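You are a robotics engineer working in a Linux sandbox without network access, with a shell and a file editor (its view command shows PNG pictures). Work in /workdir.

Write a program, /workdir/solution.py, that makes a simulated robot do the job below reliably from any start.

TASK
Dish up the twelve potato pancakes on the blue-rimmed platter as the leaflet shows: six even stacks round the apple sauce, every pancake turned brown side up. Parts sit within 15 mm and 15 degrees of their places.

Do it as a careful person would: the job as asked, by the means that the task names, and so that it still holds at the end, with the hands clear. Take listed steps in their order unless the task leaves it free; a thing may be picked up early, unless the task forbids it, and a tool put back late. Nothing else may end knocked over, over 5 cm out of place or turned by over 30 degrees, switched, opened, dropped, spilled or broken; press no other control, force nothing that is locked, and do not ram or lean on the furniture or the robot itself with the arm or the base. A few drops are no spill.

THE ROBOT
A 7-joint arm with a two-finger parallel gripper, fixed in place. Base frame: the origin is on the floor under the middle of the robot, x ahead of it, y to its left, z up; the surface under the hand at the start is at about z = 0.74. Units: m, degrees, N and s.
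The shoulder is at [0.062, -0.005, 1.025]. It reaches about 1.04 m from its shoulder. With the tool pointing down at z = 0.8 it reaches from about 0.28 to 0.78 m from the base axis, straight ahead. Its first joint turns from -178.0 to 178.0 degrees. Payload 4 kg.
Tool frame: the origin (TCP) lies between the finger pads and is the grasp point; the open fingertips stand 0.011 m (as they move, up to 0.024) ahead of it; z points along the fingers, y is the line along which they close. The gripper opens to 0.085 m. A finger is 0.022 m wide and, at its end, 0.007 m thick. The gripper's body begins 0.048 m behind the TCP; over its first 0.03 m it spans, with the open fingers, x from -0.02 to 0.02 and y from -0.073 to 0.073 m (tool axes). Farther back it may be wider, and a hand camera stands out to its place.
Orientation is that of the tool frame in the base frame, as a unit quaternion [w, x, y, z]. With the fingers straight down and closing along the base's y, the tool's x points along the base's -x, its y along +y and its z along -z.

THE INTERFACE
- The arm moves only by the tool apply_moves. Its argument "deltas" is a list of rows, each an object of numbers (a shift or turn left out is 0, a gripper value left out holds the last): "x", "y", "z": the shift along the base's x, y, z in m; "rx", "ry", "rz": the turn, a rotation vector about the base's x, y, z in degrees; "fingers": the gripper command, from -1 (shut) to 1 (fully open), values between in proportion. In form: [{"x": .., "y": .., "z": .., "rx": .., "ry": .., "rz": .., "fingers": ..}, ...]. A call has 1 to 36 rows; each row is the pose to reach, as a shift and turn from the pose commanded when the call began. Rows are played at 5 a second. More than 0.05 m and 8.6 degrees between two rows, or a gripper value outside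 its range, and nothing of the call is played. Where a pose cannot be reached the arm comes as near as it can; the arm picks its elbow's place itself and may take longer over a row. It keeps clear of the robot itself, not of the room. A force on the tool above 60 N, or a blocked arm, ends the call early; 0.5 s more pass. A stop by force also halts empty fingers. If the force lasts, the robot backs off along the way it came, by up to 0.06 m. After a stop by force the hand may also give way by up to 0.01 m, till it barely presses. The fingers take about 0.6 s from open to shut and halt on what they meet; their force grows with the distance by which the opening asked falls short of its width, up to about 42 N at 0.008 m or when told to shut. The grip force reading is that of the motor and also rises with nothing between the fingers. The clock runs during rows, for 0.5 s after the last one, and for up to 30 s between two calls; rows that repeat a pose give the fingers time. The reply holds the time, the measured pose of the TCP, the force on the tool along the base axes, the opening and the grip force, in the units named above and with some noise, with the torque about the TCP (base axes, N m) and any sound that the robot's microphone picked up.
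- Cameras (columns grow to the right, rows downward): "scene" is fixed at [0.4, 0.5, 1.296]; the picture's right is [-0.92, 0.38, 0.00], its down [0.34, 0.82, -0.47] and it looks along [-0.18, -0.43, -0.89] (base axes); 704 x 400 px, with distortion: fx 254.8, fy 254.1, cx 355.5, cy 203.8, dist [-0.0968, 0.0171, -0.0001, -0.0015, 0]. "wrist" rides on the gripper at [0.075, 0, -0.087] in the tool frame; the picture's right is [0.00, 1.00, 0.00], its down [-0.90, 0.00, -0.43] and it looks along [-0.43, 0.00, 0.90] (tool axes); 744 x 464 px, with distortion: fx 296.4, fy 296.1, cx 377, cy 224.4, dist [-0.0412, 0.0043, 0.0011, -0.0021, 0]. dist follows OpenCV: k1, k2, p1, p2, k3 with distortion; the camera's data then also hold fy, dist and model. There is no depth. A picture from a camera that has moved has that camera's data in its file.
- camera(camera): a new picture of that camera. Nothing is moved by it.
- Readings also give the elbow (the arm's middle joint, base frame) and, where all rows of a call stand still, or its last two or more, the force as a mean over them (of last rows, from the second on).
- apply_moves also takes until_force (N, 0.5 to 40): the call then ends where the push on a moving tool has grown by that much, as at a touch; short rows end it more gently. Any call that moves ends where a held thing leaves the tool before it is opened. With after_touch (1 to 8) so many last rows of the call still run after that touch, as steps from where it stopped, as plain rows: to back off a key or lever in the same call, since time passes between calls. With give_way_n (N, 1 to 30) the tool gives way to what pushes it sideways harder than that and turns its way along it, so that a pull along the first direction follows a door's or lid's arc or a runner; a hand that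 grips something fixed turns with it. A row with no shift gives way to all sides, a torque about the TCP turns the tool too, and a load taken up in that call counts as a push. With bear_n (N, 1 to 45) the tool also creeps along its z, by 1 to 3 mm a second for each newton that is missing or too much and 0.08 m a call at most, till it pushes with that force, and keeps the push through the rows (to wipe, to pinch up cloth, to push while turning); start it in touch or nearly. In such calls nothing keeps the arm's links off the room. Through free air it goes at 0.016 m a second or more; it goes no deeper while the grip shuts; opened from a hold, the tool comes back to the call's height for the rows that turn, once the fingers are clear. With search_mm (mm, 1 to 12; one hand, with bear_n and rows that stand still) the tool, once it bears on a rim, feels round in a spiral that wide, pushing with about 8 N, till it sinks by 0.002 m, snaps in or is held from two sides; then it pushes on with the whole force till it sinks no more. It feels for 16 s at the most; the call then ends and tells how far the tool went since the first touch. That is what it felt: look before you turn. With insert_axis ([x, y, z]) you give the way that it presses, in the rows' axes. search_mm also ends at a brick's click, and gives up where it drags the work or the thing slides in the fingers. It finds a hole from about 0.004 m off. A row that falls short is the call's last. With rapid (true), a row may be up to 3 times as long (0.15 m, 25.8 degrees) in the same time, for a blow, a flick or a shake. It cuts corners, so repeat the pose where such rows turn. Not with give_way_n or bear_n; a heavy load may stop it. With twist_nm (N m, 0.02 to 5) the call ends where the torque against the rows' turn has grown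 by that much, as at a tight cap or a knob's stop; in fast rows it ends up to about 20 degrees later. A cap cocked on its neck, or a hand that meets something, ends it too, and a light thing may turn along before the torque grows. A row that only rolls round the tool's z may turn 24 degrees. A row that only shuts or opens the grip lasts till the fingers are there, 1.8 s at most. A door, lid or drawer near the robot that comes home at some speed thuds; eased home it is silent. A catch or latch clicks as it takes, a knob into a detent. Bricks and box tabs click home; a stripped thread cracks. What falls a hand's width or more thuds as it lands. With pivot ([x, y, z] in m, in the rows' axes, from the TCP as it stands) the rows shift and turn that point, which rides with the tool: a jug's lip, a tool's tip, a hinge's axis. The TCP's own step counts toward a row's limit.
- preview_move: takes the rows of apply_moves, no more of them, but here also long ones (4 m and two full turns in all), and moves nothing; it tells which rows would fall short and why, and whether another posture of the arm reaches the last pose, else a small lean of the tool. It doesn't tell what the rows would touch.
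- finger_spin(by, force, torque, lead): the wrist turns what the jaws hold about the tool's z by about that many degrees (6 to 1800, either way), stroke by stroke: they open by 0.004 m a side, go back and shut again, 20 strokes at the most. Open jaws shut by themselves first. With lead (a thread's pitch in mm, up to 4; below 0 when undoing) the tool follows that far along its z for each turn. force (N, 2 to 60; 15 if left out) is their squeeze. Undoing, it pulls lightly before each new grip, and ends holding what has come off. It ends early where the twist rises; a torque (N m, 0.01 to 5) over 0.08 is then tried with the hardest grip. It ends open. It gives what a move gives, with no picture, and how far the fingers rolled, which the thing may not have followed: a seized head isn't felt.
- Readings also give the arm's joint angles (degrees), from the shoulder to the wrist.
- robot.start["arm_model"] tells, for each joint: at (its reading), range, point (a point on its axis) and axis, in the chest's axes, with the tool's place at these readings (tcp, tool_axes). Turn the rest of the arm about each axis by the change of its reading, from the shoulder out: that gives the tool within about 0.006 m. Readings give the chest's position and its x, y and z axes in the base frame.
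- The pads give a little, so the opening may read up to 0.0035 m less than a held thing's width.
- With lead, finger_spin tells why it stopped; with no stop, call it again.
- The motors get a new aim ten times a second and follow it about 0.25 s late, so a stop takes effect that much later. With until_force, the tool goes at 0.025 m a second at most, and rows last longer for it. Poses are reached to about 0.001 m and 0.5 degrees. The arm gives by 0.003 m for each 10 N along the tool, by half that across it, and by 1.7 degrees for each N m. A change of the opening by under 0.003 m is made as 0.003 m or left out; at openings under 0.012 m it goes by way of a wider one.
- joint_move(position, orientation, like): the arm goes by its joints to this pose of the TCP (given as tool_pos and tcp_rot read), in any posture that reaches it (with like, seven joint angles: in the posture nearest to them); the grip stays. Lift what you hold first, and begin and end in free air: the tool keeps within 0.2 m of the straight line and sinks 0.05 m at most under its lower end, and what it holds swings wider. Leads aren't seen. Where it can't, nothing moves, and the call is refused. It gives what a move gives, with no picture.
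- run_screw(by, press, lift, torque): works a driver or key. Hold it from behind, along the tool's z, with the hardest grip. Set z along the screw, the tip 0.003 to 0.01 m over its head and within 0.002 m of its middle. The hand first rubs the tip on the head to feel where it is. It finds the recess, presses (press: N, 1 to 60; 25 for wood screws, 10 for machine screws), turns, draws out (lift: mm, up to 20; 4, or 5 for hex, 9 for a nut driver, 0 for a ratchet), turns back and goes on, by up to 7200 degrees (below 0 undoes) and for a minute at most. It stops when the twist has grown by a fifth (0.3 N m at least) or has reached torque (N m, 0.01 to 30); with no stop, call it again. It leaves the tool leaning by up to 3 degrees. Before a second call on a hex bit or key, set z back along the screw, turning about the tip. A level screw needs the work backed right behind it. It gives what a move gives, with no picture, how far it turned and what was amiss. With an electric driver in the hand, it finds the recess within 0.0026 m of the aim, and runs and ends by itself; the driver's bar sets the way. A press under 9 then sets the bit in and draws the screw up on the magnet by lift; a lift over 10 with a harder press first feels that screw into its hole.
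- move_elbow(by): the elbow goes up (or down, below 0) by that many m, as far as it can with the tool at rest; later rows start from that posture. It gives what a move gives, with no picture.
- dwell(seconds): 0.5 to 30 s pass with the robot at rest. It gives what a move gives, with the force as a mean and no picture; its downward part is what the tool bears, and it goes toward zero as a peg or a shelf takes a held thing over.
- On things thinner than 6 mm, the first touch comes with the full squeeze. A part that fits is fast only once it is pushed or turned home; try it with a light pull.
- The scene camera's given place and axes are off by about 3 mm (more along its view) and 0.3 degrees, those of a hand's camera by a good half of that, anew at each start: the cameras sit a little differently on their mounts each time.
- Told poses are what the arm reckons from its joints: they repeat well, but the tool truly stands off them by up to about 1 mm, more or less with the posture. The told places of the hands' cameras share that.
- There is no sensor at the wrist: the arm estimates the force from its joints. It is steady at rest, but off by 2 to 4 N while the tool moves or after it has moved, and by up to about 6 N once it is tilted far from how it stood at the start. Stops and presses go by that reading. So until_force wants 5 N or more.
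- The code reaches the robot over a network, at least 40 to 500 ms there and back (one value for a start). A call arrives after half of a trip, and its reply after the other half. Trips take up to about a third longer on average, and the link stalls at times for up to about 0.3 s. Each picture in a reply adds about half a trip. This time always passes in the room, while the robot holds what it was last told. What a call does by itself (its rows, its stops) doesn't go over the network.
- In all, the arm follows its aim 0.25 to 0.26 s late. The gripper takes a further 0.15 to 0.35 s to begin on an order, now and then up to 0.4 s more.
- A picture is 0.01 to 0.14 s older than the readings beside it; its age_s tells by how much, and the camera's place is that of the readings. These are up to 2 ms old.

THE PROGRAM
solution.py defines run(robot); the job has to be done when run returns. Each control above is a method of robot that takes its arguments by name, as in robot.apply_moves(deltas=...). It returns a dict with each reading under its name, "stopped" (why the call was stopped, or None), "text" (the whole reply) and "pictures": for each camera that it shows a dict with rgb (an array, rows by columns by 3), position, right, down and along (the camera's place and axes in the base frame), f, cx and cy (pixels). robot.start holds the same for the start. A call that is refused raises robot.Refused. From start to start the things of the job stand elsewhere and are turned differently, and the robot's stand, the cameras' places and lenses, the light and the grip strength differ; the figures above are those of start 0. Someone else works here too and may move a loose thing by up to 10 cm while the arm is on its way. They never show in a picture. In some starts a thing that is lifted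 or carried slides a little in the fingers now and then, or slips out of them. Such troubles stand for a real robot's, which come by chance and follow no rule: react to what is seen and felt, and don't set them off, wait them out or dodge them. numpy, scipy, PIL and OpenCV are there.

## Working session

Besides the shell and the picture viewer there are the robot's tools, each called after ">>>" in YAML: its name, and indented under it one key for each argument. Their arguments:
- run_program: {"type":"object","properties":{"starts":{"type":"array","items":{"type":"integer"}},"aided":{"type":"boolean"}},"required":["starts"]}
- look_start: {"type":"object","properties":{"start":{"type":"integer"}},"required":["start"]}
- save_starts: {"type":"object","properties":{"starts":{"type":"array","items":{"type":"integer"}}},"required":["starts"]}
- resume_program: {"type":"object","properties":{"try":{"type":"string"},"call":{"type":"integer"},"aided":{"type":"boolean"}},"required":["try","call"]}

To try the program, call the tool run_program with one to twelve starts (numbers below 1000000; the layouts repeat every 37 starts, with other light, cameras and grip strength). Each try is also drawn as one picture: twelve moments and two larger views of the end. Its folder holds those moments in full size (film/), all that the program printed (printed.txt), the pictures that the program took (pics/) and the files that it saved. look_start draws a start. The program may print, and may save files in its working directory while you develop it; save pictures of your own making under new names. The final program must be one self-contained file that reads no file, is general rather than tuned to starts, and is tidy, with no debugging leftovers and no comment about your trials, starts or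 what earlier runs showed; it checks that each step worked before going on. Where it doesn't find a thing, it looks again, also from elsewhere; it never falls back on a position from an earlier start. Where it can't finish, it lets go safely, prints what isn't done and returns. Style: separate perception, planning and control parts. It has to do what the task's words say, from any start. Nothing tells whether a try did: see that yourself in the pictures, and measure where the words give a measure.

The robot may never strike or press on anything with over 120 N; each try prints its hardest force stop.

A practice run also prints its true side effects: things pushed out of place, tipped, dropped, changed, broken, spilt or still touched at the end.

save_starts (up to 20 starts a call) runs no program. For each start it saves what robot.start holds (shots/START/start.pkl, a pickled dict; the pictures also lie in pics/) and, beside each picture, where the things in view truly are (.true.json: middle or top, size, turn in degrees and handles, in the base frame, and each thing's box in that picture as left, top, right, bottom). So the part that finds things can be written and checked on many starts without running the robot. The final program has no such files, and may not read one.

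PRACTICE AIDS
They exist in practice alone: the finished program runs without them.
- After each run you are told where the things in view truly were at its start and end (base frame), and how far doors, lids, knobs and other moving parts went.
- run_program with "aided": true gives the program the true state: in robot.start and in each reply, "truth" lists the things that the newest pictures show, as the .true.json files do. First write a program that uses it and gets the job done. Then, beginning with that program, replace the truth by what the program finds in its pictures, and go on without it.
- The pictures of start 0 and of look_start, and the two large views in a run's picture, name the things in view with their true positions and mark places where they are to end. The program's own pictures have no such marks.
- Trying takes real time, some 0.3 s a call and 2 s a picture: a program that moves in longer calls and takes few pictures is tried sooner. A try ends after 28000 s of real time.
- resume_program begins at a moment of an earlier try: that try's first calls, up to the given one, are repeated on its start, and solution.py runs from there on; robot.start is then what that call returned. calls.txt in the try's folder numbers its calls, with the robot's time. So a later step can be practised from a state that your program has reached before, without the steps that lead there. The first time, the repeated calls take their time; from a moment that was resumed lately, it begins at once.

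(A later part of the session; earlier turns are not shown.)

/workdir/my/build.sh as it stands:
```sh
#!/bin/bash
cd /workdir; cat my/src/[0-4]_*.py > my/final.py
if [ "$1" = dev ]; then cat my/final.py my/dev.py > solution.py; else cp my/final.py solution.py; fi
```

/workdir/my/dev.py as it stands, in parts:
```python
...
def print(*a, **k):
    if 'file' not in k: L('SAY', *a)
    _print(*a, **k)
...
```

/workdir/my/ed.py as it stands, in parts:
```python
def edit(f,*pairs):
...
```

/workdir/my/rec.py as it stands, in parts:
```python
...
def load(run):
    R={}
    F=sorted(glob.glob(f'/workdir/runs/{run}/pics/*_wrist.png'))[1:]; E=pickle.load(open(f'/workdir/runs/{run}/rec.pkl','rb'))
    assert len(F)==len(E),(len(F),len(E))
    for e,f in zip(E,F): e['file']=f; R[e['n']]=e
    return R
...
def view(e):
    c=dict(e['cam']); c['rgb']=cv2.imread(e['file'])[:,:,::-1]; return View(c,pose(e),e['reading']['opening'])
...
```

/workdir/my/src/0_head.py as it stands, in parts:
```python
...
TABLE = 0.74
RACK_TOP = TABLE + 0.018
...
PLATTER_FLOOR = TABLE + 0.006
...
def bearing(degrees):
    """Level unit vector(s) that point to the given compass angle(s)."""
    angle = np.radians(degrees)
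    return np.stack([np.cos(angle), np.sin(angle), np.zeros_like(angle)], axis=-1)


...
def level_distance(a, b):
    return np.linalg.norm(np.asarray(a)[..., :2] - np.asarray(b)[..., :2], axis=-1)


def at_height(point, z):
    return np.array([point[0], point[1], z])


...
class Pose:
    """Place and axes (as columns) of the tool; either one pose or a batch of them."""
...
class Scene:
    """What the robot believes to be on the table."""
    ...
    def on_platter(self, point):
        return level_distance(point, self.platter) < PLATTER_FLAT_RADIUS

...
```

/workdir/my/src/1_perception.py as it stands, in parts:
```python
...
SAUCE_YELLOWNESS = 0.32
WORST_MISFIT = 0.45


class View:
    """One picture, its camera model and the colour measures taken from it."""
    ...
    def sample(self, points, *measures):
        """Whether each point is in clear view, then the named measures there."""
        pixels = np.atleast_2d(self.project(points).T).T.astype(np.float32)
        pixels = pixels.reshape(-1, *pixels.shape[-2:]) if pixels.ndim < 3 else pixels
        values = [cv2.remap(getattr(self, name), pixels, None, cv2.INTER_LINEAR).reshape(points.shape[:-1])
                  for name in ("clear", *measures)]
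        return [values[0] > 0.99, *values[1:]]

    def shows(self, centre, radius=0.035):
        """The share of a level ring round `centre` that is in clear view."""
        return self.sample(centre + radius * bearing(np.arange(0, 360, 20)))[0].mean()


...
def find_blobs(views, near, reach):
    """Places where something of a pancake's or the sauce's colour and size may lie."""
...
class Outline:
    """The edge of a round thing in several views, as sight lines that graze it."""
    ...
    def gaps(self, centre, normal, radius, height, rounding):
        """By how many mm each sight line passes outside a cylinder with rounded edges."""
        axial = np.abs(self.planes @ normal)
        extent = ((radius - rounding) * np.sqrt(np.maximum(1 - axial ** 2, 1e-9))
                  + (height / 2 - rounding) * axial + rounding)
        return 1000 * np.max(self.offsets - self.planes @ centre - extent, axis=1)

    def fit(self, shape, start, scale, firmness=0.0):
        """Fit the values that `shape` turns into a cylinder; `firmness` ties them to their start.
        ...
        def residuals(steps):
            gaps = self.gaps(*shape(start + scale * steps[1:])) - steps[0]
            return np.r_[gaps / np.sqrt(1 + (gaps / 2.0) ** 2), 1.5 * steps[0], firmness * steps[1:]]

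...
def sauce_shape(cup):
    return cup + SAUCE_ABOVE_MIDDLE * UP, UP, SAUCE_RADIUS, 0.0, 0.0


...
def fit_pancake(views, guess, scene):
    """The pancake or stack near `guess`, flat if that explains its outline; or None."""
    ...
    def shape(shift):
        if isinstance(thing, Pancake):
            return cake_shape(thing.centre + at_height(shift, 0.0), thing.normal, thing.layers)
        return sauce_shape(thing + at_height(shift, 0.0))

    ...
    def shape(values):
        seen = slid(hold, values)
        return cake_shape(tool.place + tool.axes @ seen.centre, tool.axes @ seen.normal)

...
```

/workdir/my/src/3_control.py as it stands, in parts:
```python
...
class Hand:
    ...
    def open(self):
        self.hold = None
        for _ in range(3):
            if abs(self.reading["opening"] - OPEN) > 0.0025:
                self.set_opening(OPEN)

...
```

```bash
cd /workdir; cat my/src/3_control.py my/src/4_job.py; cat my/dev.py
```

```text
# ============================================================================
# Control
# ============================================================================

CAKE_GRIP_OPENING, CUP_GRIP_OPENING = 0.0498, 0.052
SOFT_GRIP = (2.6, 5.9)      # N: enough to carry a pancake, well short of denting it
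TOUCH_FORCE = 5.0
HOLDING_FORCE = 1.2


class Hand:
    """Moves the arm and the fingers, and checks from the readings that they did as told."""

    def __init__(self, robot):
        self.robot = robot
        self.reading = robot.start
        self.hold = None

    @property
    def pose(self):
        axes = Rotation.from_quat(np.roll(self.reading["tcp_rot"], -1)).as_matrix()
        return Pose(np.array(self.reading["tool_pos"], float), axes)

    @property
    def posture(self):
        return np.array(self.reading["joint angles"], float)

    def picture(self):
        picture = self.robot.camera(camera="wrist")["pictures"]["wrist"]
        return View(picture, self.pose, self.reading["opening"])

    def _call(self, control, **arguments):
        self.reading = control(**arguments)
        if self.hold and self.reading["grasp_force"] < HOLDING_FORCE:
            self.hold = None
            raise Setback("the load slipped out of the fingers")

    def _miss(self, goal):
        """How far the tool is from `goal`; a degree counts as a millimetre."""
        turn = Rotation.from_matrix(goal.axes @ self.pose.axes.T).magnitude()
        return max(np.linalg.norm(goal.place - self.pose.place), np.degrees(turn) / 1000)

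    def _play(self, goal, shares, **options):
        """Go the given shares of the straight way to `goal`, one per row."""
        turn = Rotation.from_matrix(goal.axes @ self.pose.axes.T).as_rotvec(degrees=True)
        way = np.r_[goal.place - self.pose.place, turn]
        rows = [dict(zip(("x", "y", "z", "rx", "ry", "rz"), map(float, share * way))) for share in shares]
        self._call(self.robot.apply_moves, deltas=rows, **options)

    def slide(self, goal, stride=0.02, tolerance=0.006):
        """Go straight to `goal`, starting and stopping gently."""
        for _ in range(4):
            turn = np.degrees(Rotation.from_matrix(goal.axes @ self.pose.axes.T).magnitude())
            rows = 2 + int(max(np.linalg.norm(goal.place - self.pose.place) / stride, turn / 4.0))
            shares = (1 - np.cos(np.pi * np.arange(1, rows + 1) / rows)) / 2
            self._play(goal, [*shares[:35], shares[:35][-1]])
            if self._miss(goal) < tolerance:
                return
        raise Setback("the arm fell short of a pose")

    def swing(self, posture, goal):
        """Go by the joints to `posture`, whose pose is `goal`; go straight there if that is refused."""
        orientation = np.roll(Rotation.from_matrix(goal.axes).as_quat(), 1)
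        for _ in range(3):
            try:
                self._call(self.robot.joint_move, position=goal.place.tolist(),
                           orientation=orientation.tolist(), like=posture.tolist())
            except self.robot.Refused:
                self.slide(goal)
            if self._miss(goal) < 0.008:
                return
        raise Setback("the arm fell short of a posture")

    def lower(self, goal, creep):
        """Go down to `goal` or till a touch, the last `creep` m very slowly; give the distance left."""
        left = np.linalg.norm(goal.place - self.pose.place)
        for _ in range(4):
            remaining = np.r_[np.arange(left - 0.005, creep, -0.005), np.arange(min(creep, left - 0.001), 0, -0.0012), 0, 0]
            self._play(goal, (1 - remaining / max(left, 1e-6))[:36], until_force=TOUCH_FORCE)
            left = np.linalg.norm(goal.place - self.pose.place)
            if left < 0.0015 or self.reading["stopped"]:
                break
        return left

    def rise(self, z):
        if self.pose.place[2] < z - 0.003:
            self.slide(Pose(at_height(self.pose.place, z), self.pose.axes), stride=0.012)

    def set_opening(self, opening):
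        self._call(self.robot.apply_moves, deltas=[{"fingers": 2 * opening / FULL_OPENING - 1}] * 4)

    def open(self):
        self.hold = None
        for _ in range(3):
            if abs(self.reading["opening"] - OPEN) > 0.0025:
                self.set_opening(OPEN)

    def grip(self, hold):
        """Close on the cup firmly, or on a pancake with a force that leaves no dent."""
        opening = CUP_GRIP_OPENING if hold.is_cup else CAKE_GRIP_OPENING
        low, high = (8.0, np.inf) if hold.is_cup else SOFT_GRIP
        force = np.inf
        for _ in range(7):
            self.set_opening(opening)
            before, force = force, self.reading["grasp_force"]
            if abs(force - before) > 0.6:
                continue
            if low <= force <= high:
                self.hold = hold
                return
            if force < 0.5 and opening < 0.05:
                break
            opening, force = opening + (0.0031 if force > high else -0.0031), np.inf
        raise Setback("the fingers got no proper grip")

# ============================================================================
# The job
# ============================================================================

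MOST_STEPS = 60
MOST_FAILURES_AT_A_PLACE = 5
MOST_SEARCHES = 4


class Job:
    """Looks, decides on one step from what it sees, does it, and looks again."""

    def __init__(self, robot):
        self.hand = Hand(robot)
        self.arm = Arm(robot.start)
        self.scene = Scene()
        self.start_views = [View(picture, self.hand.pose) if name == "wrist" else View(picture)
                            for name, picture in robot.start["pictures"].items()]
        self.failed_at = []
        self.working_at = None
        self.searches = 0
        self.chance = np.random.default_rng(0)

    # ---- moving ----

    def travel(self, posture):
        for via in plan_route(self.arm, self.scene, self.hand.posture, posture, self.hand.hold):
            self.hand.swing(via, self.arm.pose(via))

    def hover_over(self, stop):
        if self.hand.hold and self.hand.hold.is_cup:
            self.hand.slide(self.arm.pose(stop.hover), stride=0.015)
        else:
            self.travel(stop.hover)

    def rise_from(self, stop):
        self.hand.rise(self.arm.pose(stop.hover).place[2])

    # ---- looking ----

    def view_of(self, target, distance):
        self.travel(plan_look(self.arm, self.scene, self.hand.posture, target, distance))
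        return self.hand.picture()

    def view_pair(self, target, distance):
        """Two pictures from places side by side; after failures here, from a slant."""
        slant = 0.4 * bearing(self.chance.uniform(0, 360)) * (self.failures(target) > 1)
        self.travel(plan_look(self.arm, self.scene, self.hand.posture, target, distance, unit(slant - UP), 0.12))
        first = self.hand.picture()
        self.hand.slide(self.hand.pose.shifted(0.12 * self.hand.pose.axes[:, 1]), tolerance=0.03)
        return [first, self.hand.picture()]

    def locate_platter(self):
        """From the first pictures if they show it; else look round till it is seen."""
        views, self.start_views = self.start_views, []
        for heading in (None, 15.0, 55.0, -25.0, -60.0):
            if heading is not None:
                views = [self.view_of(at_height(0.58 * bearing(heading), TABLE), 0.48)]
            for view in views:
                platter = find_platter([view], [0.5, 0.0], 0.55)
                if platter is not None:
                    return platter
        raise Setback("the platter is not to be seen")

    def survey(self):
        """Look over the whole table and believe only what is seen; each search looks from elsewhere."""
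        scene = self.scene
        if scene.platter is None:
            scene.platter = self.locate_platter()
        outward = heading_of(scene.platter - self.arm.shoulder) if scene.leaflet is None else scene.leaflet.heading
        aims = np.array([(0.02, -0.33), (0.0, -0.12), (0.18, 0.0), (0.0, 0.12), (0.02, 0.33)])
        if self.searches:
            aims = np.vstack([aims, (-0.15, 0.25), (-0.15, -0.25)]) + self.chance.uniform(-0.08, 0.08, (7, 2))
        views = [self.view_of(scene.platter + aim @ bearing(outward + np.array([0.0, 90.0])), 0.44) for aim in aims]
        scene.platter = find_platter(views, scene.platter, 0.2)
        if scene.platter is None:
            raise Setback("the platter is not where it was")
        scene.leaflet = scene.leaflet or find_leaflet(views, scene.platter)
        scene.racks = []
        for _ in range(2):
            rack = find_rack(views, scene.platter, 0.45, [scene.platter] + [rack.centre for rack in scene.racks])
            scene.racks += [rack] if rack else []
        scene.pancakes, scene.cup = find_food(views, scene.platter, 0.6 if self.searches else 0.52, scene)
        if scene.cup is None or scene.on_platter(scene.cup):
            self.inspect_platter()

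    def update(self, views, near, reach):
        """Replace what is believed round `near` by what the views show there."""
        scene = self.scene

        def in_plain_view(place):
            return level_distance(place, near) < reach and min(view.shows(place) for view in views) > 0.7

        found, cup = find_food(views, near, reach + 0.02, scene)
        found = [cake for cake in found if max(view.shows(cake.centre) for view in views) > 0.7]
        scene.pancakes = found + [old for old in scene.pancakes if not in_plain_view(old.centre)
                                  and all(level_distance(old.centre, cake.centre) > 0.04 for cake in found)]
        if cup is not None or (scene.cup is not None and in_plain_view(scene.cup)):
            scene.cup = cup

    def inspect_platter(self):
        views = self.view_pair(self.scene.platter + 0.02 * unit(self.scene.platter * [1, 1, 0]), 0.3)
        platter = find_platter(views, self.scene.platter, 0.12)
        if platter is None:
            raise Setback("the platter is not where it was")
        self.scene.platter = platter
        self.update(views, platter, PLATTER_RADIUS)

    # ---- handling ----

    def failures(self, place):
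        return sum(level_distance(place, other) < 0.03 for other in self.failed_at)

    def luck(self, count):
        return self.chance.uniform(0, 1.5 * self.failures(self.working_at), count)

    def pick(self, thing, grasp, hold):
        """Take the pancake or the cup; give how it then looks in the hand."""
        self.hover_over(grasp)
        just_above = 0.03 if hold.is_cup else 0.017
        if self.hand.lower(grasp.pose.shifted(just_above * UP), creep=0.0) > 0.003:
            raise Setback("the fingers met something on their way down")
        if not lies_as_believed(self.hand.picture(), thing):
            raise Setback("the thing to take is not where it was seen")
        if self.hand.lower(grasp.pose, creep=just_above) > 0.003:
            raise Setback("the fingers met something on their way down")
        self.hand.grip(hold)
        self.scene = self.scene.without(thing)
        look = None if hold.is_cup else fit_in_hand(self.hand.picture(), self.hand.pose, hold)
        self.rise_from(grasp)
        return look

    def put_down(self, goal, first_look=None):
        """Carry the load to the goal and let go; allow for its sliding between the pads."""
        hand, hold = self.hand, self.hand.hold
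        for _ in range(4):
            stop = plan_release(self.arm, self.scene, hand.posture, hand.hold, goal)
            self.hover_over(stop)
            view = hand.picture()
            if goal.on_platter and platter_has_moved(view, self.scene.platter):
                raise Setback("the platter is not where it was")
            look = None if first_look is None else fit_in_hand(view, hand.pose, hold)
            if look is None:
                break
            seen = slid(hold, look - first_look)
            if np.linalg.norm(seen.centre - hand.hold.centre) < 0.0025 and abs(seen.tilt - hand.hold.tilt) < 6:
                break
            hand.hold = seen
        if level_distance(hand.pose.place, stop.pose.place) > 0.008:
            raise Setback("the hand is not over the goal")
        press = RELEASE_GAP + 0.001 if hold.is_cup else 0.0
        if hand.lower(stop.pose.shifted(-press * UP), creep=0.012) > 0.012:
            raise Setback("the load met something on its way down")
        place = min(goal.places, key=lambda place: level_distance(place, stop.pose.place))
        hand.open()
        self.rise_from(stop)
        if hold.is_cup:
            self.scene.cup = place
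        else:
            self.scene.pancakes.append(Pancake(place, UP))

    def move_cup(self):
        self.working_at = self.scene.cup
        self.update(self.view_pair(self.scene.cup, 0.26), self.scene.cup, 0.13)
        if self.scene.cup is None:
            raise Setback("the cup is not where it was seen")
        if not cup_is_served(self.scene):
            self.carry_out(self.scene.cup, plan_cup(self.arm, self.scene, self.hand.posture, self.luck))

    def move_pancake(self, believed):
        self.working_at = believed.centre
        self.update(self.view_pair(believed.centre, 0.25), believed.centre, 0.13)
        cake = min(self.scene.pancakes, key=lambda cake: level_distance(cake.centre, believed.centre), default=None)
        if cake is None or level_distance(cake.centre, believed.centre) > 0.04:
            raise Setback("a pancake is not where it was seen")
        if not is_served(self.scene, cake):
            self.carry_out(cake, plan_pancake(self.arm, self.scene, self.hand.posture, cake, self.luck))

    def carry_out(self, thing, plan):
        if plan is None:
            raise Setback("no way to take hold")
        grasp, hold, goal = plan
        self.put_down(goal, self.pick(thing, grasp, hold))
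        if goal.on_platter:
            self.inspect_platter()

    def free_hand(self):
        """Put down safely whatever is held, and lift the open hand clear."""
        hand = self.hand
        try:
            if hand.hold:
                hand.rise(CARRY_HEIGHT + 0.01)
                spots = free_rack_spots(self.scene, hand.pose.place)
                lift = (CUP_HEIGHT - CAKE_THICKNESS) / 2 * hand.hold.is_cup
                self.put_down(Goal(spots.places.reshape(-1, 3) + lift * UP, on_platter=False))
        except Setback:
            if hand.hold:
                lowest = hand.pose.to_base(hand.hold.rim())[:, 2].min()
                hand.lower(hand.pose.shifted((TABLE - lowest) * UP), creep=0.03)
        hand.open()
        hand.rise(CARRY_HEIGHT + 0.04)

    # ---- deciding ----

    def undone(self):
        """What is not yet as the leaflet shows, in words."""
        scene = self.scene
        if scene.platter is None:
            return ["the platter was not found"]
        served = sum(cake.layers for cake in scene.pancakes if is_served(scene, cake))
        missing = [] if cup_is_served(scene) else ["the apple sauce is not in the middle of the platter"]
        if served != STACKS * LAYERS:
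            missing.append(f"{served} of {STACKS * LAYERS} pancakes are in their places, brown side up")
        return missing

    def step(self):
        """Do the next thing that needs doing; False if nothing more can be tried."""
        scene = self.scene
        cake = next_pancake(scene, self.failures)
        if cake and self.failures(cake.centre) >= MOST_FAILURES_AT_A_PLACE:
            cake = None
        cup_waits = scene.cup is not None and not cup_is_served(scene)
        setting_unknown = self.searches < 2 and (scene.leaflet is None or len(scene.racks) < 2)
        if setting_unknown or scene.cup is None or not (cake or cup_waits):
            if self.searches == MOST_SEARCHES:
                return False
            self.searches += 1
            self.survey()
        elif cup_waits and not (cake and level_distance(cake.centre, scene.platter) < CUP_RADIUS + CAKE_RADIUS + 0.01):
            if self.failures(scene.cup) >= MOST_FAILURES_AT_A_PLACE:
                return False
            self.move_cup()
        else:
            self.move_pancake(cake)
        return True

    def run(self):
        in_doubt = True
        for _ in range(MOST_STEPS):
            self.working_at = None
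            try:
                if in_doubt:
                    self.free_hand()
                    self.survey()
                    in_doubt = False
                if not self.undone() or not self.step():
                    break
            except (Setback, self.hand.robot.Refused) as setback:
                print(f"Looking again, because {setback}.")
                self.failed_at += [] if self.working_at is None else [self.working_at]
                in_doubt = True
        with suppress(Setback, self.hand.robot.Refused):
            self.free_hand()
        undone = self.undone()
        print("Not done: " + "; ".join(undone) + "." if undone else "Done: six stacks round the apple sauce.")


def run(robot):
    Job(robot).run()


# ---- development wrapper ----
import pickle, time, traceback, sys
np.set_printoptions(precision=1, suppress=True, linewidth=250)
_log = open('log.txt', 'w', buffering=1); _rec = []; _T = {'t': [], 'time': 0, 'n': 0}
def L(*a): print('%d %.0fs' % (_T['n'], _T['time']), *a, file=_log)
def _near(name, c):
    T = [t for t in _T['t'] if name in t['name'] and level_distance(t['centre'], c) < 0.15]
    return min(T, key=lambda t: np.linalg.norm(np.subtract(t['centre'], c))) if T else None
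class _Spy:
    def __init__(s, r): s.r = r; s.start = r.start; s.Refused = r.Refused; s.last = r.start
    def __getattr__(s, name):
        def f(**k):
            try: o = getattr(s.r, name)(**k)
            except s.r.Refused as e:
                L('REFUSED', name, e, k); raise
            _T['n'] += 1
            if name == 'camera':
                _T['t'] = o.get('truth', []); c = dict(o['pictures']['wrist']); c.pop('rgb')
                _rec.append(dict(n=_T['n'], cam=c, truth=_T['t'], reading={a: b for a, b in s.last.items() if a not in ('pictures', 'truth')}, caller=[x.name for x in traceback.extract_stack()[-6:-1]]))
            else:
                s.last = o; _T['time'] = o['time_s']
                extra = ''
                if name == 'joint_move': extra = 'dq %.0f err %s' % (np.abs(np.subtract(o['joint angles'], k['like'])).max(), 1000 * np.subtract(o['tool_pos'], k['position']))
                L('  .', traceback.extract_stack()[-3].name if traceback.extract_stack()[-3].name != '_play' else traceback.extract_stack()[-4].name, o['tool_pos'], np.rint(o['joint angles']).astype(int), 'F', o['force'], 'op', o['opening'], o['grasp_force'], extra, (o['stopped'] or '')[:60])
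            return o
        return f
def _wrap(name, show):
    g = globals(); f = g[name]
    def w(*a, **k):
        t = time.time(); r = f(*a, **k); L(name, show(r, *a), '(%.1fs)' % (time.time() - t)); return r
    g[name] = w
def _cake(c):
    t = _near('fried', c.centre)
    return '\n      %s L%d %s tilt %.0f mis %.2f' % (1000 * c.centre, c.layers, 'B' if c.brown_up else 'P', c.tilt, c.misfit) + (' err %s tilt %s' % (1000 * (c.centre - t['centre']), t['tilt']) if t else '')
def _err(name, c):
    if c is None: return None
    t = _near(name, c); return '%s err %s' % (1000 * c, 1000 * (c - t['centre'])[:2] if t else '')
def _plan(r, *a): return None if r is None else 'hd %.0f tilt %.0f holdtilt %.0f cost %.1f %s %s' % (heading_of(r[0].pose.axes[:, 1]) + 90, np.degrees(np.arccos(-r[0].pose.axes[2, 2])), r[1].tilt, r[0].cost, 'platter' if r[2].on_platter else 'TURN' if r[2].wires is not None else 'PARK', 1000 * r[0].pose.place)
def _inhand(r, view, tool, hold):
    c = tool.place + tool.axes @ hold.centre; t = _near('fried', c)
    return '%s' % (None if r is None else r * [1000, 1000, 1]) + (' true %s tilt %s' % (1000 * (t['centre'] - c) @ tool.axes, t['tilt']) if t else '')
_wrap('find_food', lambda r, *a: 'cup %s' % _err('sauce cup', r[1]) + ''.join(map(_cake, r[0])))
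_wrap('find_platter', lambda r, *a: _err('round platter', r)); _wrap('find_rack', lambda r, *a: r and _err('rack', r.centre)); _wrap('find_leaflet', lambda r, *a: r and '%s %.0f' % (1000 * r.centre, r.heading))
_wrap('plan_cup', _plan); _wrap('plan_pancake', _plan); _wrap('lies_as_believed', lambda r, *a: r); _wrap('fit_in_hand', _inhand); _wrap('platter_has_moved', lambda r, *a: r)
_wrap('plan_release', lambda r, *a: 'hd %.0f cost %.1f %s' % (heading_of(r.pose.axes[:, 1]) + 90, r.cost, 1000 * r.pose.place))
_print = print
def print(*a, **k):
    if 'file' not in k: L('SAY', *a)
    _print(*a, **k)
def run(robot):
    job = Job(_Spy(robot))
    try: job.run()
    except Exception: L(traceback.format_exc()); print(traceback.format_exc()[-600:])
    finally: pickle.dump(_rec, open('rec.pkl', 'wb'))
    T = _T['t']; P = [t for t in T if t['name'] == 'round platter']
    if P:
        p = np.array(P[0]['centre']); lf = job.scene.leaflet.heading if job.scene.leaflet else 0
        slots = p + 0.0805 * bearing(round(lf / 45) * 45 + 90 + 60 * np.arange(6.0))
        C = [t for t in T if 'fried' in t['name']]
        print('EVAL n', len(C), 'worst mm %.0f' % max([0] + [1000 * level_distance(slots, np.array(t['centre'])).min() for t in C]), 'tilts', max([0] + [t['tilt'] for t in C]), 'z', sorted({round(t['centre'][2], 3) for t in C}), 'cup', [round(1000 * level_distance(p, np.array(t['centre']))) for t in T if 'sauce cup' in t['name']], 'time', _T['time'])
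```

```bash
cd /workdir; cat my/rec.py my/tp.py my/data.py my/tplan.py my/ed.py; ls runs; ls runs/008_start0 runs/008_start0/pics | head -60
```

```text
import sys,pickle,glob,cv2
exec(open('/workdir/my/final.py').read())
np.set_printoptions(precision=1,suppress=True,linewidth=200)
def load(run):
    R={}
    F=sorted(glob.glob(f'/workdir/runs/{run}/pics/*_wrist.png'))[1:]; E=pickle.load(open(f'/workdir/runs/{run}/rec.pkl','rb'))
    assert len(F)==len(E),(len(F),len(E))
    for e,f in zip(E,F): e['file']=f; R[e['n']]=e
    return R
def pose(e): return Pose(np.array(e['reading']['tool_pos']),Rotation.from_quat(np.roll(e['reading']['tcp_rot'],-1)).as_matrix())
def view(e):
    c=dict(e['cam']); c['rgb']=cv2.imread(e['file'])[:,:,::-1]; return View(c,pose(e),e['reading']['opening'])
def true(e,name): return [np.array(t['centre']) for t in e['truth'] if name in t['name']]
def show(run,ns,cols=3,sc=0.6,out='/workdir/my/m.png'):
    R=load(run); ims=[]
    for n in ns:
        im=cv2.resize(cv2.imread(R[n]['file']),None,fx=sc,fy=sc,interpolation=cv2.INTER_AREA); cv2.putText(im,str(n),(5,18),0,0.6,(0,255,255),2); ims.append(im)
    while len(ims)%cols: ims.append(ims[0]*0)
    cv2.imwrite(out,np.vstack([np.hstack(ims[i:i+cols]) for i in range(0,len(ims),cols)]))
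if __name__=='__main__': show(sys.argv[1],list(map(int,sys.argv[2:])))
import sys,time; sys.path.insert(0,'/workdir/my')
from data import load
exec(open('my/src/0_head.py').read()+open('my/src/1_perception.py').read())
np.set_printoptions(precision=1,suppress=True,linewidth=200)
D=load()
def mk(e): return View(e['cam'],Pose(e['p'],e['R']),e['opening'])
def cmp(c,T):
    t=min(T,key=lambda t:np.linalg.norm(t['centre']-c.centre)); e=1000*(c.centre-t['centre'])
    tt=min(t['tilt'],180-t['tilt'])
    return t,e,tt
for k,d in D.items():
    t0=time.time()
    V=[mk(e) for e in d['log']]; T=[t for t in d['all'] if 'fried' in t['name']]
    tp=np.array([t['centre'] for t in d['all'] if t['name']=='round platter'][0])
    tc=np.array([t['centre'] for t in d['all'] if 'sauce cup' in t['name']][0])
    sc=Scene(); sc.platter=find_platter(V[:3],[0.45,0.1],0.5)
    s='%d platter %s'%(k,1000*(sc.platter-tp)[:2])
    for i in range(2):
        r=find_rack(V[:3],sc.platter,0.45,[sc.platter]+[r.centre for r in sc.racks])
        if r is None: s+=' NO RACK'; continue
        sc.racks.append(r); t=min([t for t in d['all'] if t['name']=='draining rack'],key=lambda t:level_distance(t['centre'],r.centre))
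        s+=' rack %s %.0f'%(1000*(r.centre-t['centre'])[:2],(r.heading-t['yaw'])%180-90)
    l=find_leaflet(V,sc.platter); t=[t for t in d['all'] if 'platter leaflet' in t['name']][0]
    s+=' leaf '+('None' if l is None else '%s %.0f'%(1000*l.local(np.array(t['centre'])),l.heading-t['yaw']-90))
    t1=time.time()
    P,cup=find_food(V[:3],sc.platter,0.55,sc)
    print(s,'cup',None if cup is None else 1000*(cup-tc),len(P),'t %.1f %.1f'%(t1-t0,time.time()-t1))
    for c in P:
        t,e,tt=cmp(c,T)
        if np.abs(e).max()>7 or abs(tt-c.tilt)>6 or c.brown_up!=(t['tilt']<90) or abs(c.redness-BROWN_REDNESS)<0.07: print('     S',e,'tilt %.0f/%.0f'%(c.tilt,t['tilt']),'mis %.2f red %.2f v%d'%(c.misfit,c.redness,c.views))
    for i in range(3,len(V),2):
        t=d['log'][i]['target']; g=np.array(t['centre'])
        P,cup=find_food(V[i:i+2],g,0.03,sc)
        if 'cup' in t['name']: print('     cup',None if cup is None else 1000*(cup-tc),len(P))
        elif not P: print('     MISSED',t)
        for c in P:
            t,e,tt=cmp(c,T); print('     C',e,'tilt %.0f/%.0f'%(c.tilt,t['tilt']),'mis %.2f red %.2f v%d'%(c.misfit,c.redness,c.views))
import pickle,glob,cv2,numpy as np
def load():
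    D={}
    for f in sorted(glob.glob('/workdir/runs/007_start*/data.pkl')):
        d=pickle.load(open(f,'rb'))
        for e in d['log']: e['cam']['rgb']=cv2.imdecode(e['cam']['png'],1)
        T=[]
        for t in d['all']:
            if all(t['name']!=u['name'] or np.linalg.norm(np.subtract(t['centre'],u['centre']))>0.02 for u in T): T.append(t)
        d['all']=T
        D[int(f.split('start')[1].split('/')[0])]=d
    return D
if __name__=='__main__':
    D=load(); ims=[]
    for k in (0,15,22,26):
        L=D[k]['log']
        ims.append(np.hstack([cv2.resize(L[i]['cam']['rgb'][:,:,::-1],(496,309),interpolation=cv2.INTER_AREA) for i in (0,2,5,8)]))
    cv2.imwrite('my/m.png',np.vstack(ims))
    for k,d in D.items(): print(k,[(t['name'],t['centre'],t['yaw']) for t in d['all'] if 'leaflet' in t['name']])
import sys,time,pickle,json; sys.path.insert(0,'/workdir/my')
from data import load
exec(open('my/final.py').read())
np.set_printoptions(precision=1,suppress=True,linewidth=200)
D=load()
def mk(e): return View(e['cam'],Pose(e['p'],e['R']),e['opening'])
for k in map(int,sys.argv[1:]):
    d=D[k]; st=pickle.load(open(f'shots/{k}/start.pkl','rb')); arm=Arm(st); q=np.array(st['joint angles'])
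    print(k,1000*(arm.pose(q).place-st['tool_pos']), arm.pose(q).axes.ravel())
    V=[mk(e) for e in d['log']]; sc=Scene(); sc.platter=find_platter(V[:3],[0.45,0.1],0.5)
    for i in range(2): sc.racks.append(find_rack(V[:3],sc.platter,0.45,[sc.platter]+[r.centre for r in sc.racks]))
    sc.leaflet=find_leaflet(V,sc.platter); sc.pancakes,_=find_food(V[:3],sc.platter,0.52,sc)
    sc.cup=np.array([t['centre'] for t in d['all'] if 'sauce cup' in t['name']][0]); luck=lambda n:0
    def go(q2,hold=None):
        global q
        r=plan_route(arm,sc,q,q2,hold); q=q2; return len(r)
    def do(thing,plan,t0):
        global sc
        g,h,goal=plan; n1=go(g.hover); sc=sc.without(thing); r=plan_release(arm,sc,q,h,goal); n2=go(r.hover,h)
        assert np.abs(arm.pose(r.hover).axes-r.pose.axes).max()<1e-6
        place=min(goal.places,key=lambda p:level_distance(p,r.pose.place))
        print('  ',1000*g.pose.place,'tilt',h.tilt,'cost %.1f %.1f'%(g.cost,r.cost),g.hover.round(),r.hover.round(),'pl' if goal.on_platter else 'TURN' if goal.wires is not None else 'park',n1,n2,'%.1fs'%(time.time()-t0))
        if h.is_cup: sc.cup=place
        else:
            sc.pancakes=[c for c in sc.pancakes if level_distance(c.centre,place)>0.02]+[Pancake(place,UP,layers=1+(goal.on_platter and place[2]>0.76))]
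    go(plan_look(arm,sc,q,sc.cup,0.26,-UP,0.12)); t0=time.time()
    do(sc.cup,plan_cup(arm,sc,q,luck),t0)
    for i in range(20):
        go(plan_look(arm,sc,q,sc.platter,0.3,-UP,0.12))
        c=next_pancake(sc,lambda p:0)
        if c is None: break
        go(plan_look(arm,sc,q,c.centre,0.25,-UP,0.12)); t0=time.time()
        do(c,plan_pancake(arm,sc,q,c,luck),t0)
def edit(f,*pairs):
    f='/workdir/my/'+f; s=open(f).read()
    for p in pairs:
        if len(p)==2:
            assert p[0] in s,p[0]; s=s.replace(p[0],p[1])
        else:
            a=s.index(p[0]); b=s.index(p[1],a) if p[1] else len(s); s=s[:a]+p[2]+s[b:]
    open(f,'w').write(s)
002_start1
004_start0
005_start0
006_start0
007_start0
007_start12
007_start14
007_start15
007_start19
007_start22
007_start26
007_start31
007_start32
007_start5
008_start0
runs/008_start0:
calls.txt
film
film.png
log.txt
pics
printed.txt
rec.pkl
solution.py

runs/008_start0/pics:
000_scene.json
000_scene.png
000_wrist.json
000_wrist.png
005_wrist.json
005_wrist.png
007_wrist.json
007_wrist.png
009_wrist.json
009_wrist.png
012_wrist.json
012_wrist.png
015_wrist.json
015_wrist.png
017_wrist.json
017_wrist.png
021_wrist.json
021_wrist.png
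029_wrist.json
029_wrist.png
038_wrist.json
038_wrist.png
041_wrist.json
041_wrist.png
043_wrist.json
043_wrist.png
045_wrist.json
045_wrist.png
050_wrist.json
050_wrist.png
055_wrist.json
055_wrist.png
059_wrist.json
059_wrist.png
067_wrist.json
067_wrist.png
069_wrist.json
069_wrist.png
072_wrist.json
072_wrist.png
074_wrist.json
074_wrist.png
078_wrist.json
078_wrist.png
083_wrist.json
083_wrist.png
087_wrist.json
087_wrist.png
095_wrist.json
```

```bash
cd /workdir; my/build.sh dev; cat > my/ts.py <<'EOF'
import sys; sys.path.insert(0,'/workdir/my')
exec(open('my/rec.py').read().split("if __name__")[0])
import data
D=data.load()
def mk(e): return View(e['cam'],Pose(e['p'],e['R']),e['opening'])
groups=[]
for k,d in D.items():
    V=[mk(e) for e in d['log']]
    groups.append((f'd{k} S',V[:3],d['all']))
    for i in range(3,len(V),2): groups.append((f'd{k} {i}',V[i:i+2],d['all']))
R=load('008_start0'); ns=sorted(R)
i=0
while i<len(ns):
    c=R[ns[i]]['caller']
    if 'view_pair' in c: groups.append((f'r {ns[i]}',[view(R[n]) for n in ns[i:i+2]],R[ns[i+1]]['truth'])); i+=2
    elif 'view_of' in c:
        j=i
        while j<len(ns) and 'view_of' in R[ns[j]]['caller']: j+=1
        T=[]
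        for n in ns[i:j]:
            for t in R[n]['truth']:
                if all(t['name']!=u['name'] or level_distance(t['centre'],u['centre'])>0.02 for u in T): T.append(t)
        groups.append((f'r S{ns[i]}',[view(R[n]) for n in ns[i:j]],T)); i=j
    else: i+=1
def stats(views,place):
    disc = place + np.arange(0.002, 0.018, 0.002)[:, None, None] * bearing(np.arange(0, 360, 15))
    out=[]
    for v in views:
        clear,food,y,r=v.sample(disc,'food','yellowness','redness'); m=clear&(food>.5)
        if m.sum()>60: out.append((y-r)[m])
    if not out: return None
    a=np.concatenate(out); return np.percentile(a,[50,80,90])
import pickle
rows=[]
for name,V,T in groups:
    P=[t for t in T if t['name']=='round platter']
    sc=Scene(platter=at_height(P[0]['centre'],PLATTER_FLOOR) if P else np.array([5,5,0.]))
    for t in T:
        if 'fried' in t['name'] or 'sauce cup' in t['name']:
            c=np.array(t['centre'])
            if min(v.shows(c) for v in V[:2])<0.8 and len(V)==2: continue
            B=[b for b in find_blobs(V,c,0.03)]
            if not B: 
                if 'cup' in t['name']: print(name,'no blob')
                continue
            b=B[0]
            s=stats(V,b)
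            if s is None: continue
            fits=[]
            for floor in [PLATTER_FLOOR] if sc.on_platter(b) else [TABLE,RACK_TOP]:
                centre,mis=at_height(b,floor+0.02),1.0
                for _ in range(3):
                    o=Outline(V,sauce_shape(centre)[0])
                    if len(o)>=20:
                        p,mis=o.fit(lambda v: sauce_shape(at_height(v, centre[2])), centre[:2], 0.001); centre=at_height(p,centre[2])
                fits.append(mis)
            WORST_MISFIT=1.0
            cake=fit_pancake(V,b,sc)
            rows.append(('cup' in t['name'],*s,min(fits),cake.misfit if cake else 1.0))
            if 'cup' in t['name']: print(name,np.round(100*s),'cupmis %.2f'%min(fits),'cakemis %.2f'%rows[-1][-1], cake and cake.layers)
A=np.array(rows); np.save('my/sauce.npy',A); K=A[A[:,0]==0]
print(len(K),'cakes max',np.round(100*np.sort(K[:,1:4],axis=0)[-4:]),'min cupmis',np.round(100*np.sort(K[:,4])[:8]),'min diff',np.round(100*np.sort(K[:,4]-K[:,5])[:8]))
EOF
time python3 my/ts.py
```

```text
d0 S [47. 48. 49.] cupmis 1.00 cakemis 1.00 None
d0 5 [45. 46. 48.] cupmis 0.08 cakemis 0.03 1
d0 7 [45. 49. 50.] cupmis 0.04 cakemis 0.04 1
d12 S [44. 45. 46.] cupmis 0.15 cakemis 0.60 1
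d12 5 [43. 45. 46.] cupmis 0.12 cakemis 0.04 1
d14 S [46. 48. 49.] cupmis 0.11 cakemis 0.13 1
d14 5 [46. 49. 50.] cupmis 0.06 cakemis 0.06 1
d14 7 [45. 47. 48.] cupmis 0.05 cakemis 0.04 1
d15 S [54. 58. 60.] cupmis 0.09 cakemis 0.19 1
d15 5 [48. 50. 51.] cupmis 0.04 cakemis 0.04 1
d19 S [45. 48. 49.] cupmis 0.08 cakemis 1.00 None
d19 7 [45. 48. 50.] cupmis 0.06 cakemis 0.05 1
d22 S [48. 53. 55.] cupmis 0.17 cakemis 0.72 1
d22 7 [45. 52. 53.] cupmis 0.12 cakemis 0.06 1
d22 9 [47. 51. 52.] cupmis 0.10 cakemis 0.05 1
d22 11 [53. 57. 59.] cupmis 0.05 cakemis 1.00 None
d26 S no blob
d26 7 [41. 45. 47.] cupmis 0.03 cakemis 0.47 1
d31 S [44. 46. 47.] cupmis 1.00 cakemis 1.00 None
d31 7 [44. 45. 46.] cupmis 0.04 cakemis 0.04 1
d32 S [47. 49. 50.] cupmis 0.05 cakemis 0.69 1
d32 7 [43. 45. 46.] cupmis 0.04 cakemis 0.04 1
d5 S [43. 45. 46.] cupmis 0.04 cakemis 0.66 1
d5 5 [43. 45. 46.] cupmis 0.06 cakemis 0.06 1
d5 7 [43. 45. 47.] cupmis 0.03 cakemis 0.04 1
r S4 [43. 47. 48.] cupmis 0.11 cakemis 0.72 1
r 12 [38. 45. 47.] cupmis 0.09 cakemis 0.47 1
r 30 [23. 32. 37.] cupmis 0.08 cakemis 0.09 1
r 34 [ 8. 26. 31.] cupmis 0.16 cakemis 0.46 1
r 52 [24. 32. 38.] cupmis 0.07 cakemis 0.08 1
r 74 [27. 33. 39.] cupmis 0.08 cakemis 0.08 1
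r S100 [15. 30. 35.] cupmis 0.20 cakemis 0.65 3
r 161 [28. 36. 40.] cupmis 0.05 cakemis 0.38 3
r S177 [16. 30. 35.] cupmis 0.19 cakemis 0.62 3
r S208 [26. 35. 40.] cupmis 0.16 cakemis 0.62 3
309 cakes max [[18. 20. 22.]
 [18. 21. 23.]
 [18. 22. 23.]
 [19. 23. 26.]] min cupmis [5. 5. 5. 6. 7. 7. 7. 7.] min diff [-6. -3. -2. -0. -0.  0.  0.  0.]
real	0m45.730s
user	0m42.657s
sys	0m3.006s
```

```bash
cd /workdir; python3 - <<'EOF'
import sys; sys.path.insert(0,'my')
from ed import edit
edit('src/1_perception.py',
("""            gaps = self.gaps(*shape(start + scale * steps[1:])) - steps[0]
""","""            gaps = self.gaps(*shape(start + scale * steps[1:])) - MOST_SWELL * np.tanh(steps[0] / MOST_SWELL)
"""),
("WORST_MISFIT = 0.45\n","WORST_MISFIT = 0.45\nMOST_SWELL = 2.0        # mm\n"))
EOF
my/build.sh dev; time python3 my/ts.py; python3 my/tp.py 2>&1 | cut -c1-150 | head -120
```

```text
d0 S [47. 48. 49.] cupmis 1.00 cakemis 1.00 None
d0 5 [45. 46. 48.] cupmis 0.08 cakemis 0.29 1
d0 7 [45. 49. 50.] cupmis 0.04 cakemis 0.38 1
d12 S [44. 45. 46.] cupmis 0.15 cakemis 0.43 1
d12 5 [43. 45. 46.] cupmis 0.12 cakemis 0.35 1
d14 S [46. 48. 49.] cupmis 0.11 cakemis 0.42 1
d14 5 [46. 49. 50.] cupmis 0.06 cakemis 0.37 1
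d14 7 [45. 47. 48.] cupmis 0.05 cakemis 0.33 1
d15 S [54. 58. 60.] cupmis 0.09 cakemis 0.19 1
d15 5 [48. 50. 51.] cupmis 0.04 cakemis 0.34 1
d19 S [45. 48. 49.] cupmis 0.08 cakemis 1.00 None
d19 7 [45. 48. 50.] cupmis 0.06 cakemis 0.36 1
d22 S [48. 53. 55.] cupmis 0.17 cakemis 0.42 1
d22 7 [45. 52. 53.] cupmis 0.12 cakemis 0.40 1
d22 9 [47. 51. 52.] cupmis 0.10 cakemis 0.34 1
d22 11 [53. 57. 59.] cupmis 0.05 cakemis 1.00 None
d26 S no blob
d26 7 [41. 45. 47.] cupmis 0.03 cakemis 0.37 1
d31 S [44. 46. 47.] cupmis 1.00 cakemis 1.00 None
d31 7 [44. 45. 46.] cupmis 0.04 cakemis 0.37 1
d32 S [47. 49. 50.] cupmis 0.05 cakemis 0.42 1
d32 7 [43. 45. 46.] cupmis 0.04 cakemis 0.35 1
d5 S [43. 45. 46.] cupmis 0.04 cakemis 0.41 1
d5 5 [43. 45. 46.] cupmis 0.06 cakemis 0.37 1
d5 7 [43. 45. 47.] cupmis 0.03 cakemis 0.32 1
r S4 [43. 47. 48.] cupmis 0.11 cakemis 0.39 1
r 12 [38. 45. 47.] cupmis 0.09 cakemis 0.44 1
r 30 [23. 32. 37.] cupmis 0.08 cakemis 0.43 1
r 34 [ 8. 26. 31.] cupmis 0.16 cakemis 0.40 1
r 52 [24. 32. 38.] cupmis 0.07 cakemis 0.42 1
r 74 [27. 33. 39.] cupmis 0.08 cakemis 0.43 1
r S100 [15. 30. 35.] cupmis 0.20 cakemis 0.50 1
r 161 [28. 36. 40.] cupmis 0.05 cakemis 0.41 1
r S177 [16. 30. 35.] cupmis 0.19 cakemis 0.56 1
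r S208 [26. 35. 40.] cupmis 0.16 cakemis 1.00 None
309 cakes max [[18. 20. 22.]
 [18. 21. 23.]
 [18. 22. 23.]
 [19. 23. 26.]] min cupmis [ 9. 27. 30. 32. 34. 35. 36. 37.] min diff [-16.  -2.   0.  19.  22.  27.  27.  27.]
0 platter [ 1.1 -1.4] rack [ 3.1 -2.4] 0 rack [ 0.1 -2.4] 1 leaf [92.2 -8.3] -0 cup [ 1.6 -2.2  0. ] 12 t 1.7 1.8
     C [ 0.5 -0.2  1. ] tilt 0/4 mis 0.10 red 0.55 v2
     C [ 0.5 -0.6  1. ] tilt 37/36 mis 0.03 red 0.55 v2
     cup [ 0.7 -0.6  0. ] 0
     C [-0.1 -0.2  0. ] tilt 0/180 mis 0.07 red 0.21 v2
     C [ 0.5 -1.2  0.7] tilt 30/30 mis 0.06 red 0.54 v2
12 platter [-0.2 -0.7] rack [-0.2 -0.7] 0 rack [-0.2  1.3] 0 leaf [94.9 -1.9] 2 cup [-1.6 -1.1  0. ] 12 t 1.5 2.3
     C [-2.1 -0.8  0. ] tilt 0/0 mis 0.09 red 0.50 v2
     cup [-0.4 -2.1  0. ] 0
     C [ 0.4 -1.4  0. ] tilt 0/180 mis 0.13 red 0.21 v2
14 platter [-0.4  3.1] rack [-0.4  3.1] 0 rack [-1.4  2.1] 0 leaf [92.8 -3.2] 1 cup [-0.8  2.9  0. ] 12 t 1.5 2.7
     C [0.9 0.  0. ] tilt 0/0 mis 0.17 red 0.52 v2
     C [-0.2  2.5  1.1] tilt 37/38 mis 0.05 red 0.55 v2
     cup [0.1 1.9 0. ] 0
     C [-1.7  1.2  0. ] tilt 0/180 mis 0.10 red 0.21 v2
     C [-2.2  0.5  1.1] tilt 26/24 mis 0.04 red 0.53 v2
15 platter [-3.  2.] rack [-3.  1.] 0 rack [-3.  4.] -1 leaf [93.5 -6. ] 1 cup [-2.7  1.2  0. ] 12 t 1.5 2.4
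     C [-1.1  0.5  0. ] tilt 0/0 mis 0.11 red 0.54 v2
     cup [-1.8  2.3  0. ] 0
     C [-2.3 -0.1  0. ] tilt 0/180 mis 0.22 red 0.16 v2
19 platter [2.9 1.7] rack [1.9 0.7] 0 rack [ 1.9 -0.3] 0 leaf [92.9 -1.8] 0 cup [1.8 1.4 0. ] 12 t 1.5 1.9
     C [2.5 0.8 0. ] tilt 0/0 mis 0.06 red 0.54 v2
     C [2.8 1.8 0. ] tilt 0/180 mis 0.08 red 0.21 v2
     cup [2.1 1.5 0. ] 0
     C [-0.3  1.5  1.4] tilt 38/38 mis 0.05 red 0.54 v2
22 platter [2.1 0.9] rack [ 1.1 -2.1] 0 rack [2.1 3.9] 0 leaf [90.1 -5.3] 1 cup [ 3. -1.  0.] 12 t 1.5 2.2
     C [ 0.7 -0.   0.9] tilt 40/41 mis 0.08 red 0.53 v2
     C [ 1.4 -0.2  0. ] tilt 0/0 mis 0.10 red 0.53 v2
     C [1.5 0.3 1.6] tilt 27/26 mis 0.04 red 0.55 v2
     cup [1.8 0.2 0. ] 0
     C [-0.3  1.4  0. ] tilt 0/180 mis 0.17 red 0.17 v2
26 platter [0.5 1.9] rack [-1.5  1.9] 0 rack [1.5 2.9] 0 leaf None cup None 11 t 1.4 3.0
     C [0.4 2.5 0. ] tilt 0/0 mis 0.11 red 0.47 v2
     C [-1.   1.3  2.6] tilt 36/32 mis 0.08 red 0.54 v2
     cup [-0.1  2.4  0. ] 0
     C [-0.1  0.2  0. ] tilt 0/180 mis 0.12 red 0.19 v2
     C [ 1.3 -1.8  1.5] tilt 38/37 mis 0.07 red 0.53 v2
31 platter [-2.6  4.1] rack [-5.6  3.1] 0 rack [-0.6  4.1] 1 leaf [ 92.5 -31.2] -1 cup None 12 t 1.5 2.7
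     C [-0.1  3.2  0. ] tilt 0/0 mis 0.05 red 0.52 v2
     C [-0.2  2.6  1. ] tilt 0/5 mis 0.10 red 0.55 v2
     cup [-1.6  2.9  0. ] 0
     C [-1.8  1.5  0. ] tilt 0/180 mis 0.11 red 0.20 v2
32 platter [0.4 1.7] rack [2.4 0.7] 0 rack [-1.6  3.7] 0 leaf [90.  -8.7] -0 cup [1.  2.4 0. ] 12 t 1.6 1.6
     C [0.3 0.1 0. ] tilt 0/0 mis 0.07 red 0.49 v2
     C [-0.6  1.   1.1] tilt 29/27 mis 0.05 red 0.54 v2
     cup [0.5 1.1 0. ] 0
     C [0.6 1.3 0. ] tilt 0/180 mis 0.11 red 0.22 v2
     C [-0.2  0.5  0. ] tilt 31/34 mis 0.06 red 0.53 v2
5 platter [0.6 0.6] rack [ 1.6 -0.4] 0 rack [-0.4  0.6] 1 leaf [93.4 -5. ] -0 cup [-0.2  0.5  0. ] 12 t 1.6 1.6
     C [ 2.  -0.5  0. ] tilt 0/0 mis 0.07 red 0.53 v2
     C [ 1.1 -0.3  1.6] tilt 30/29 mis 0.06 red 0.54 v2
     cup [ 2.1 -0.4  0. ] 0
     C [1.6 0.4 0. ] tilt 0/180 mis 0.09 red 0.22 v2
     C [1.8 0.  0.4] tilt 29/31 mis 0.05 red 0.51 v2
real	0m47.472s
user	0m44.687s
sys	0m2.894s
```

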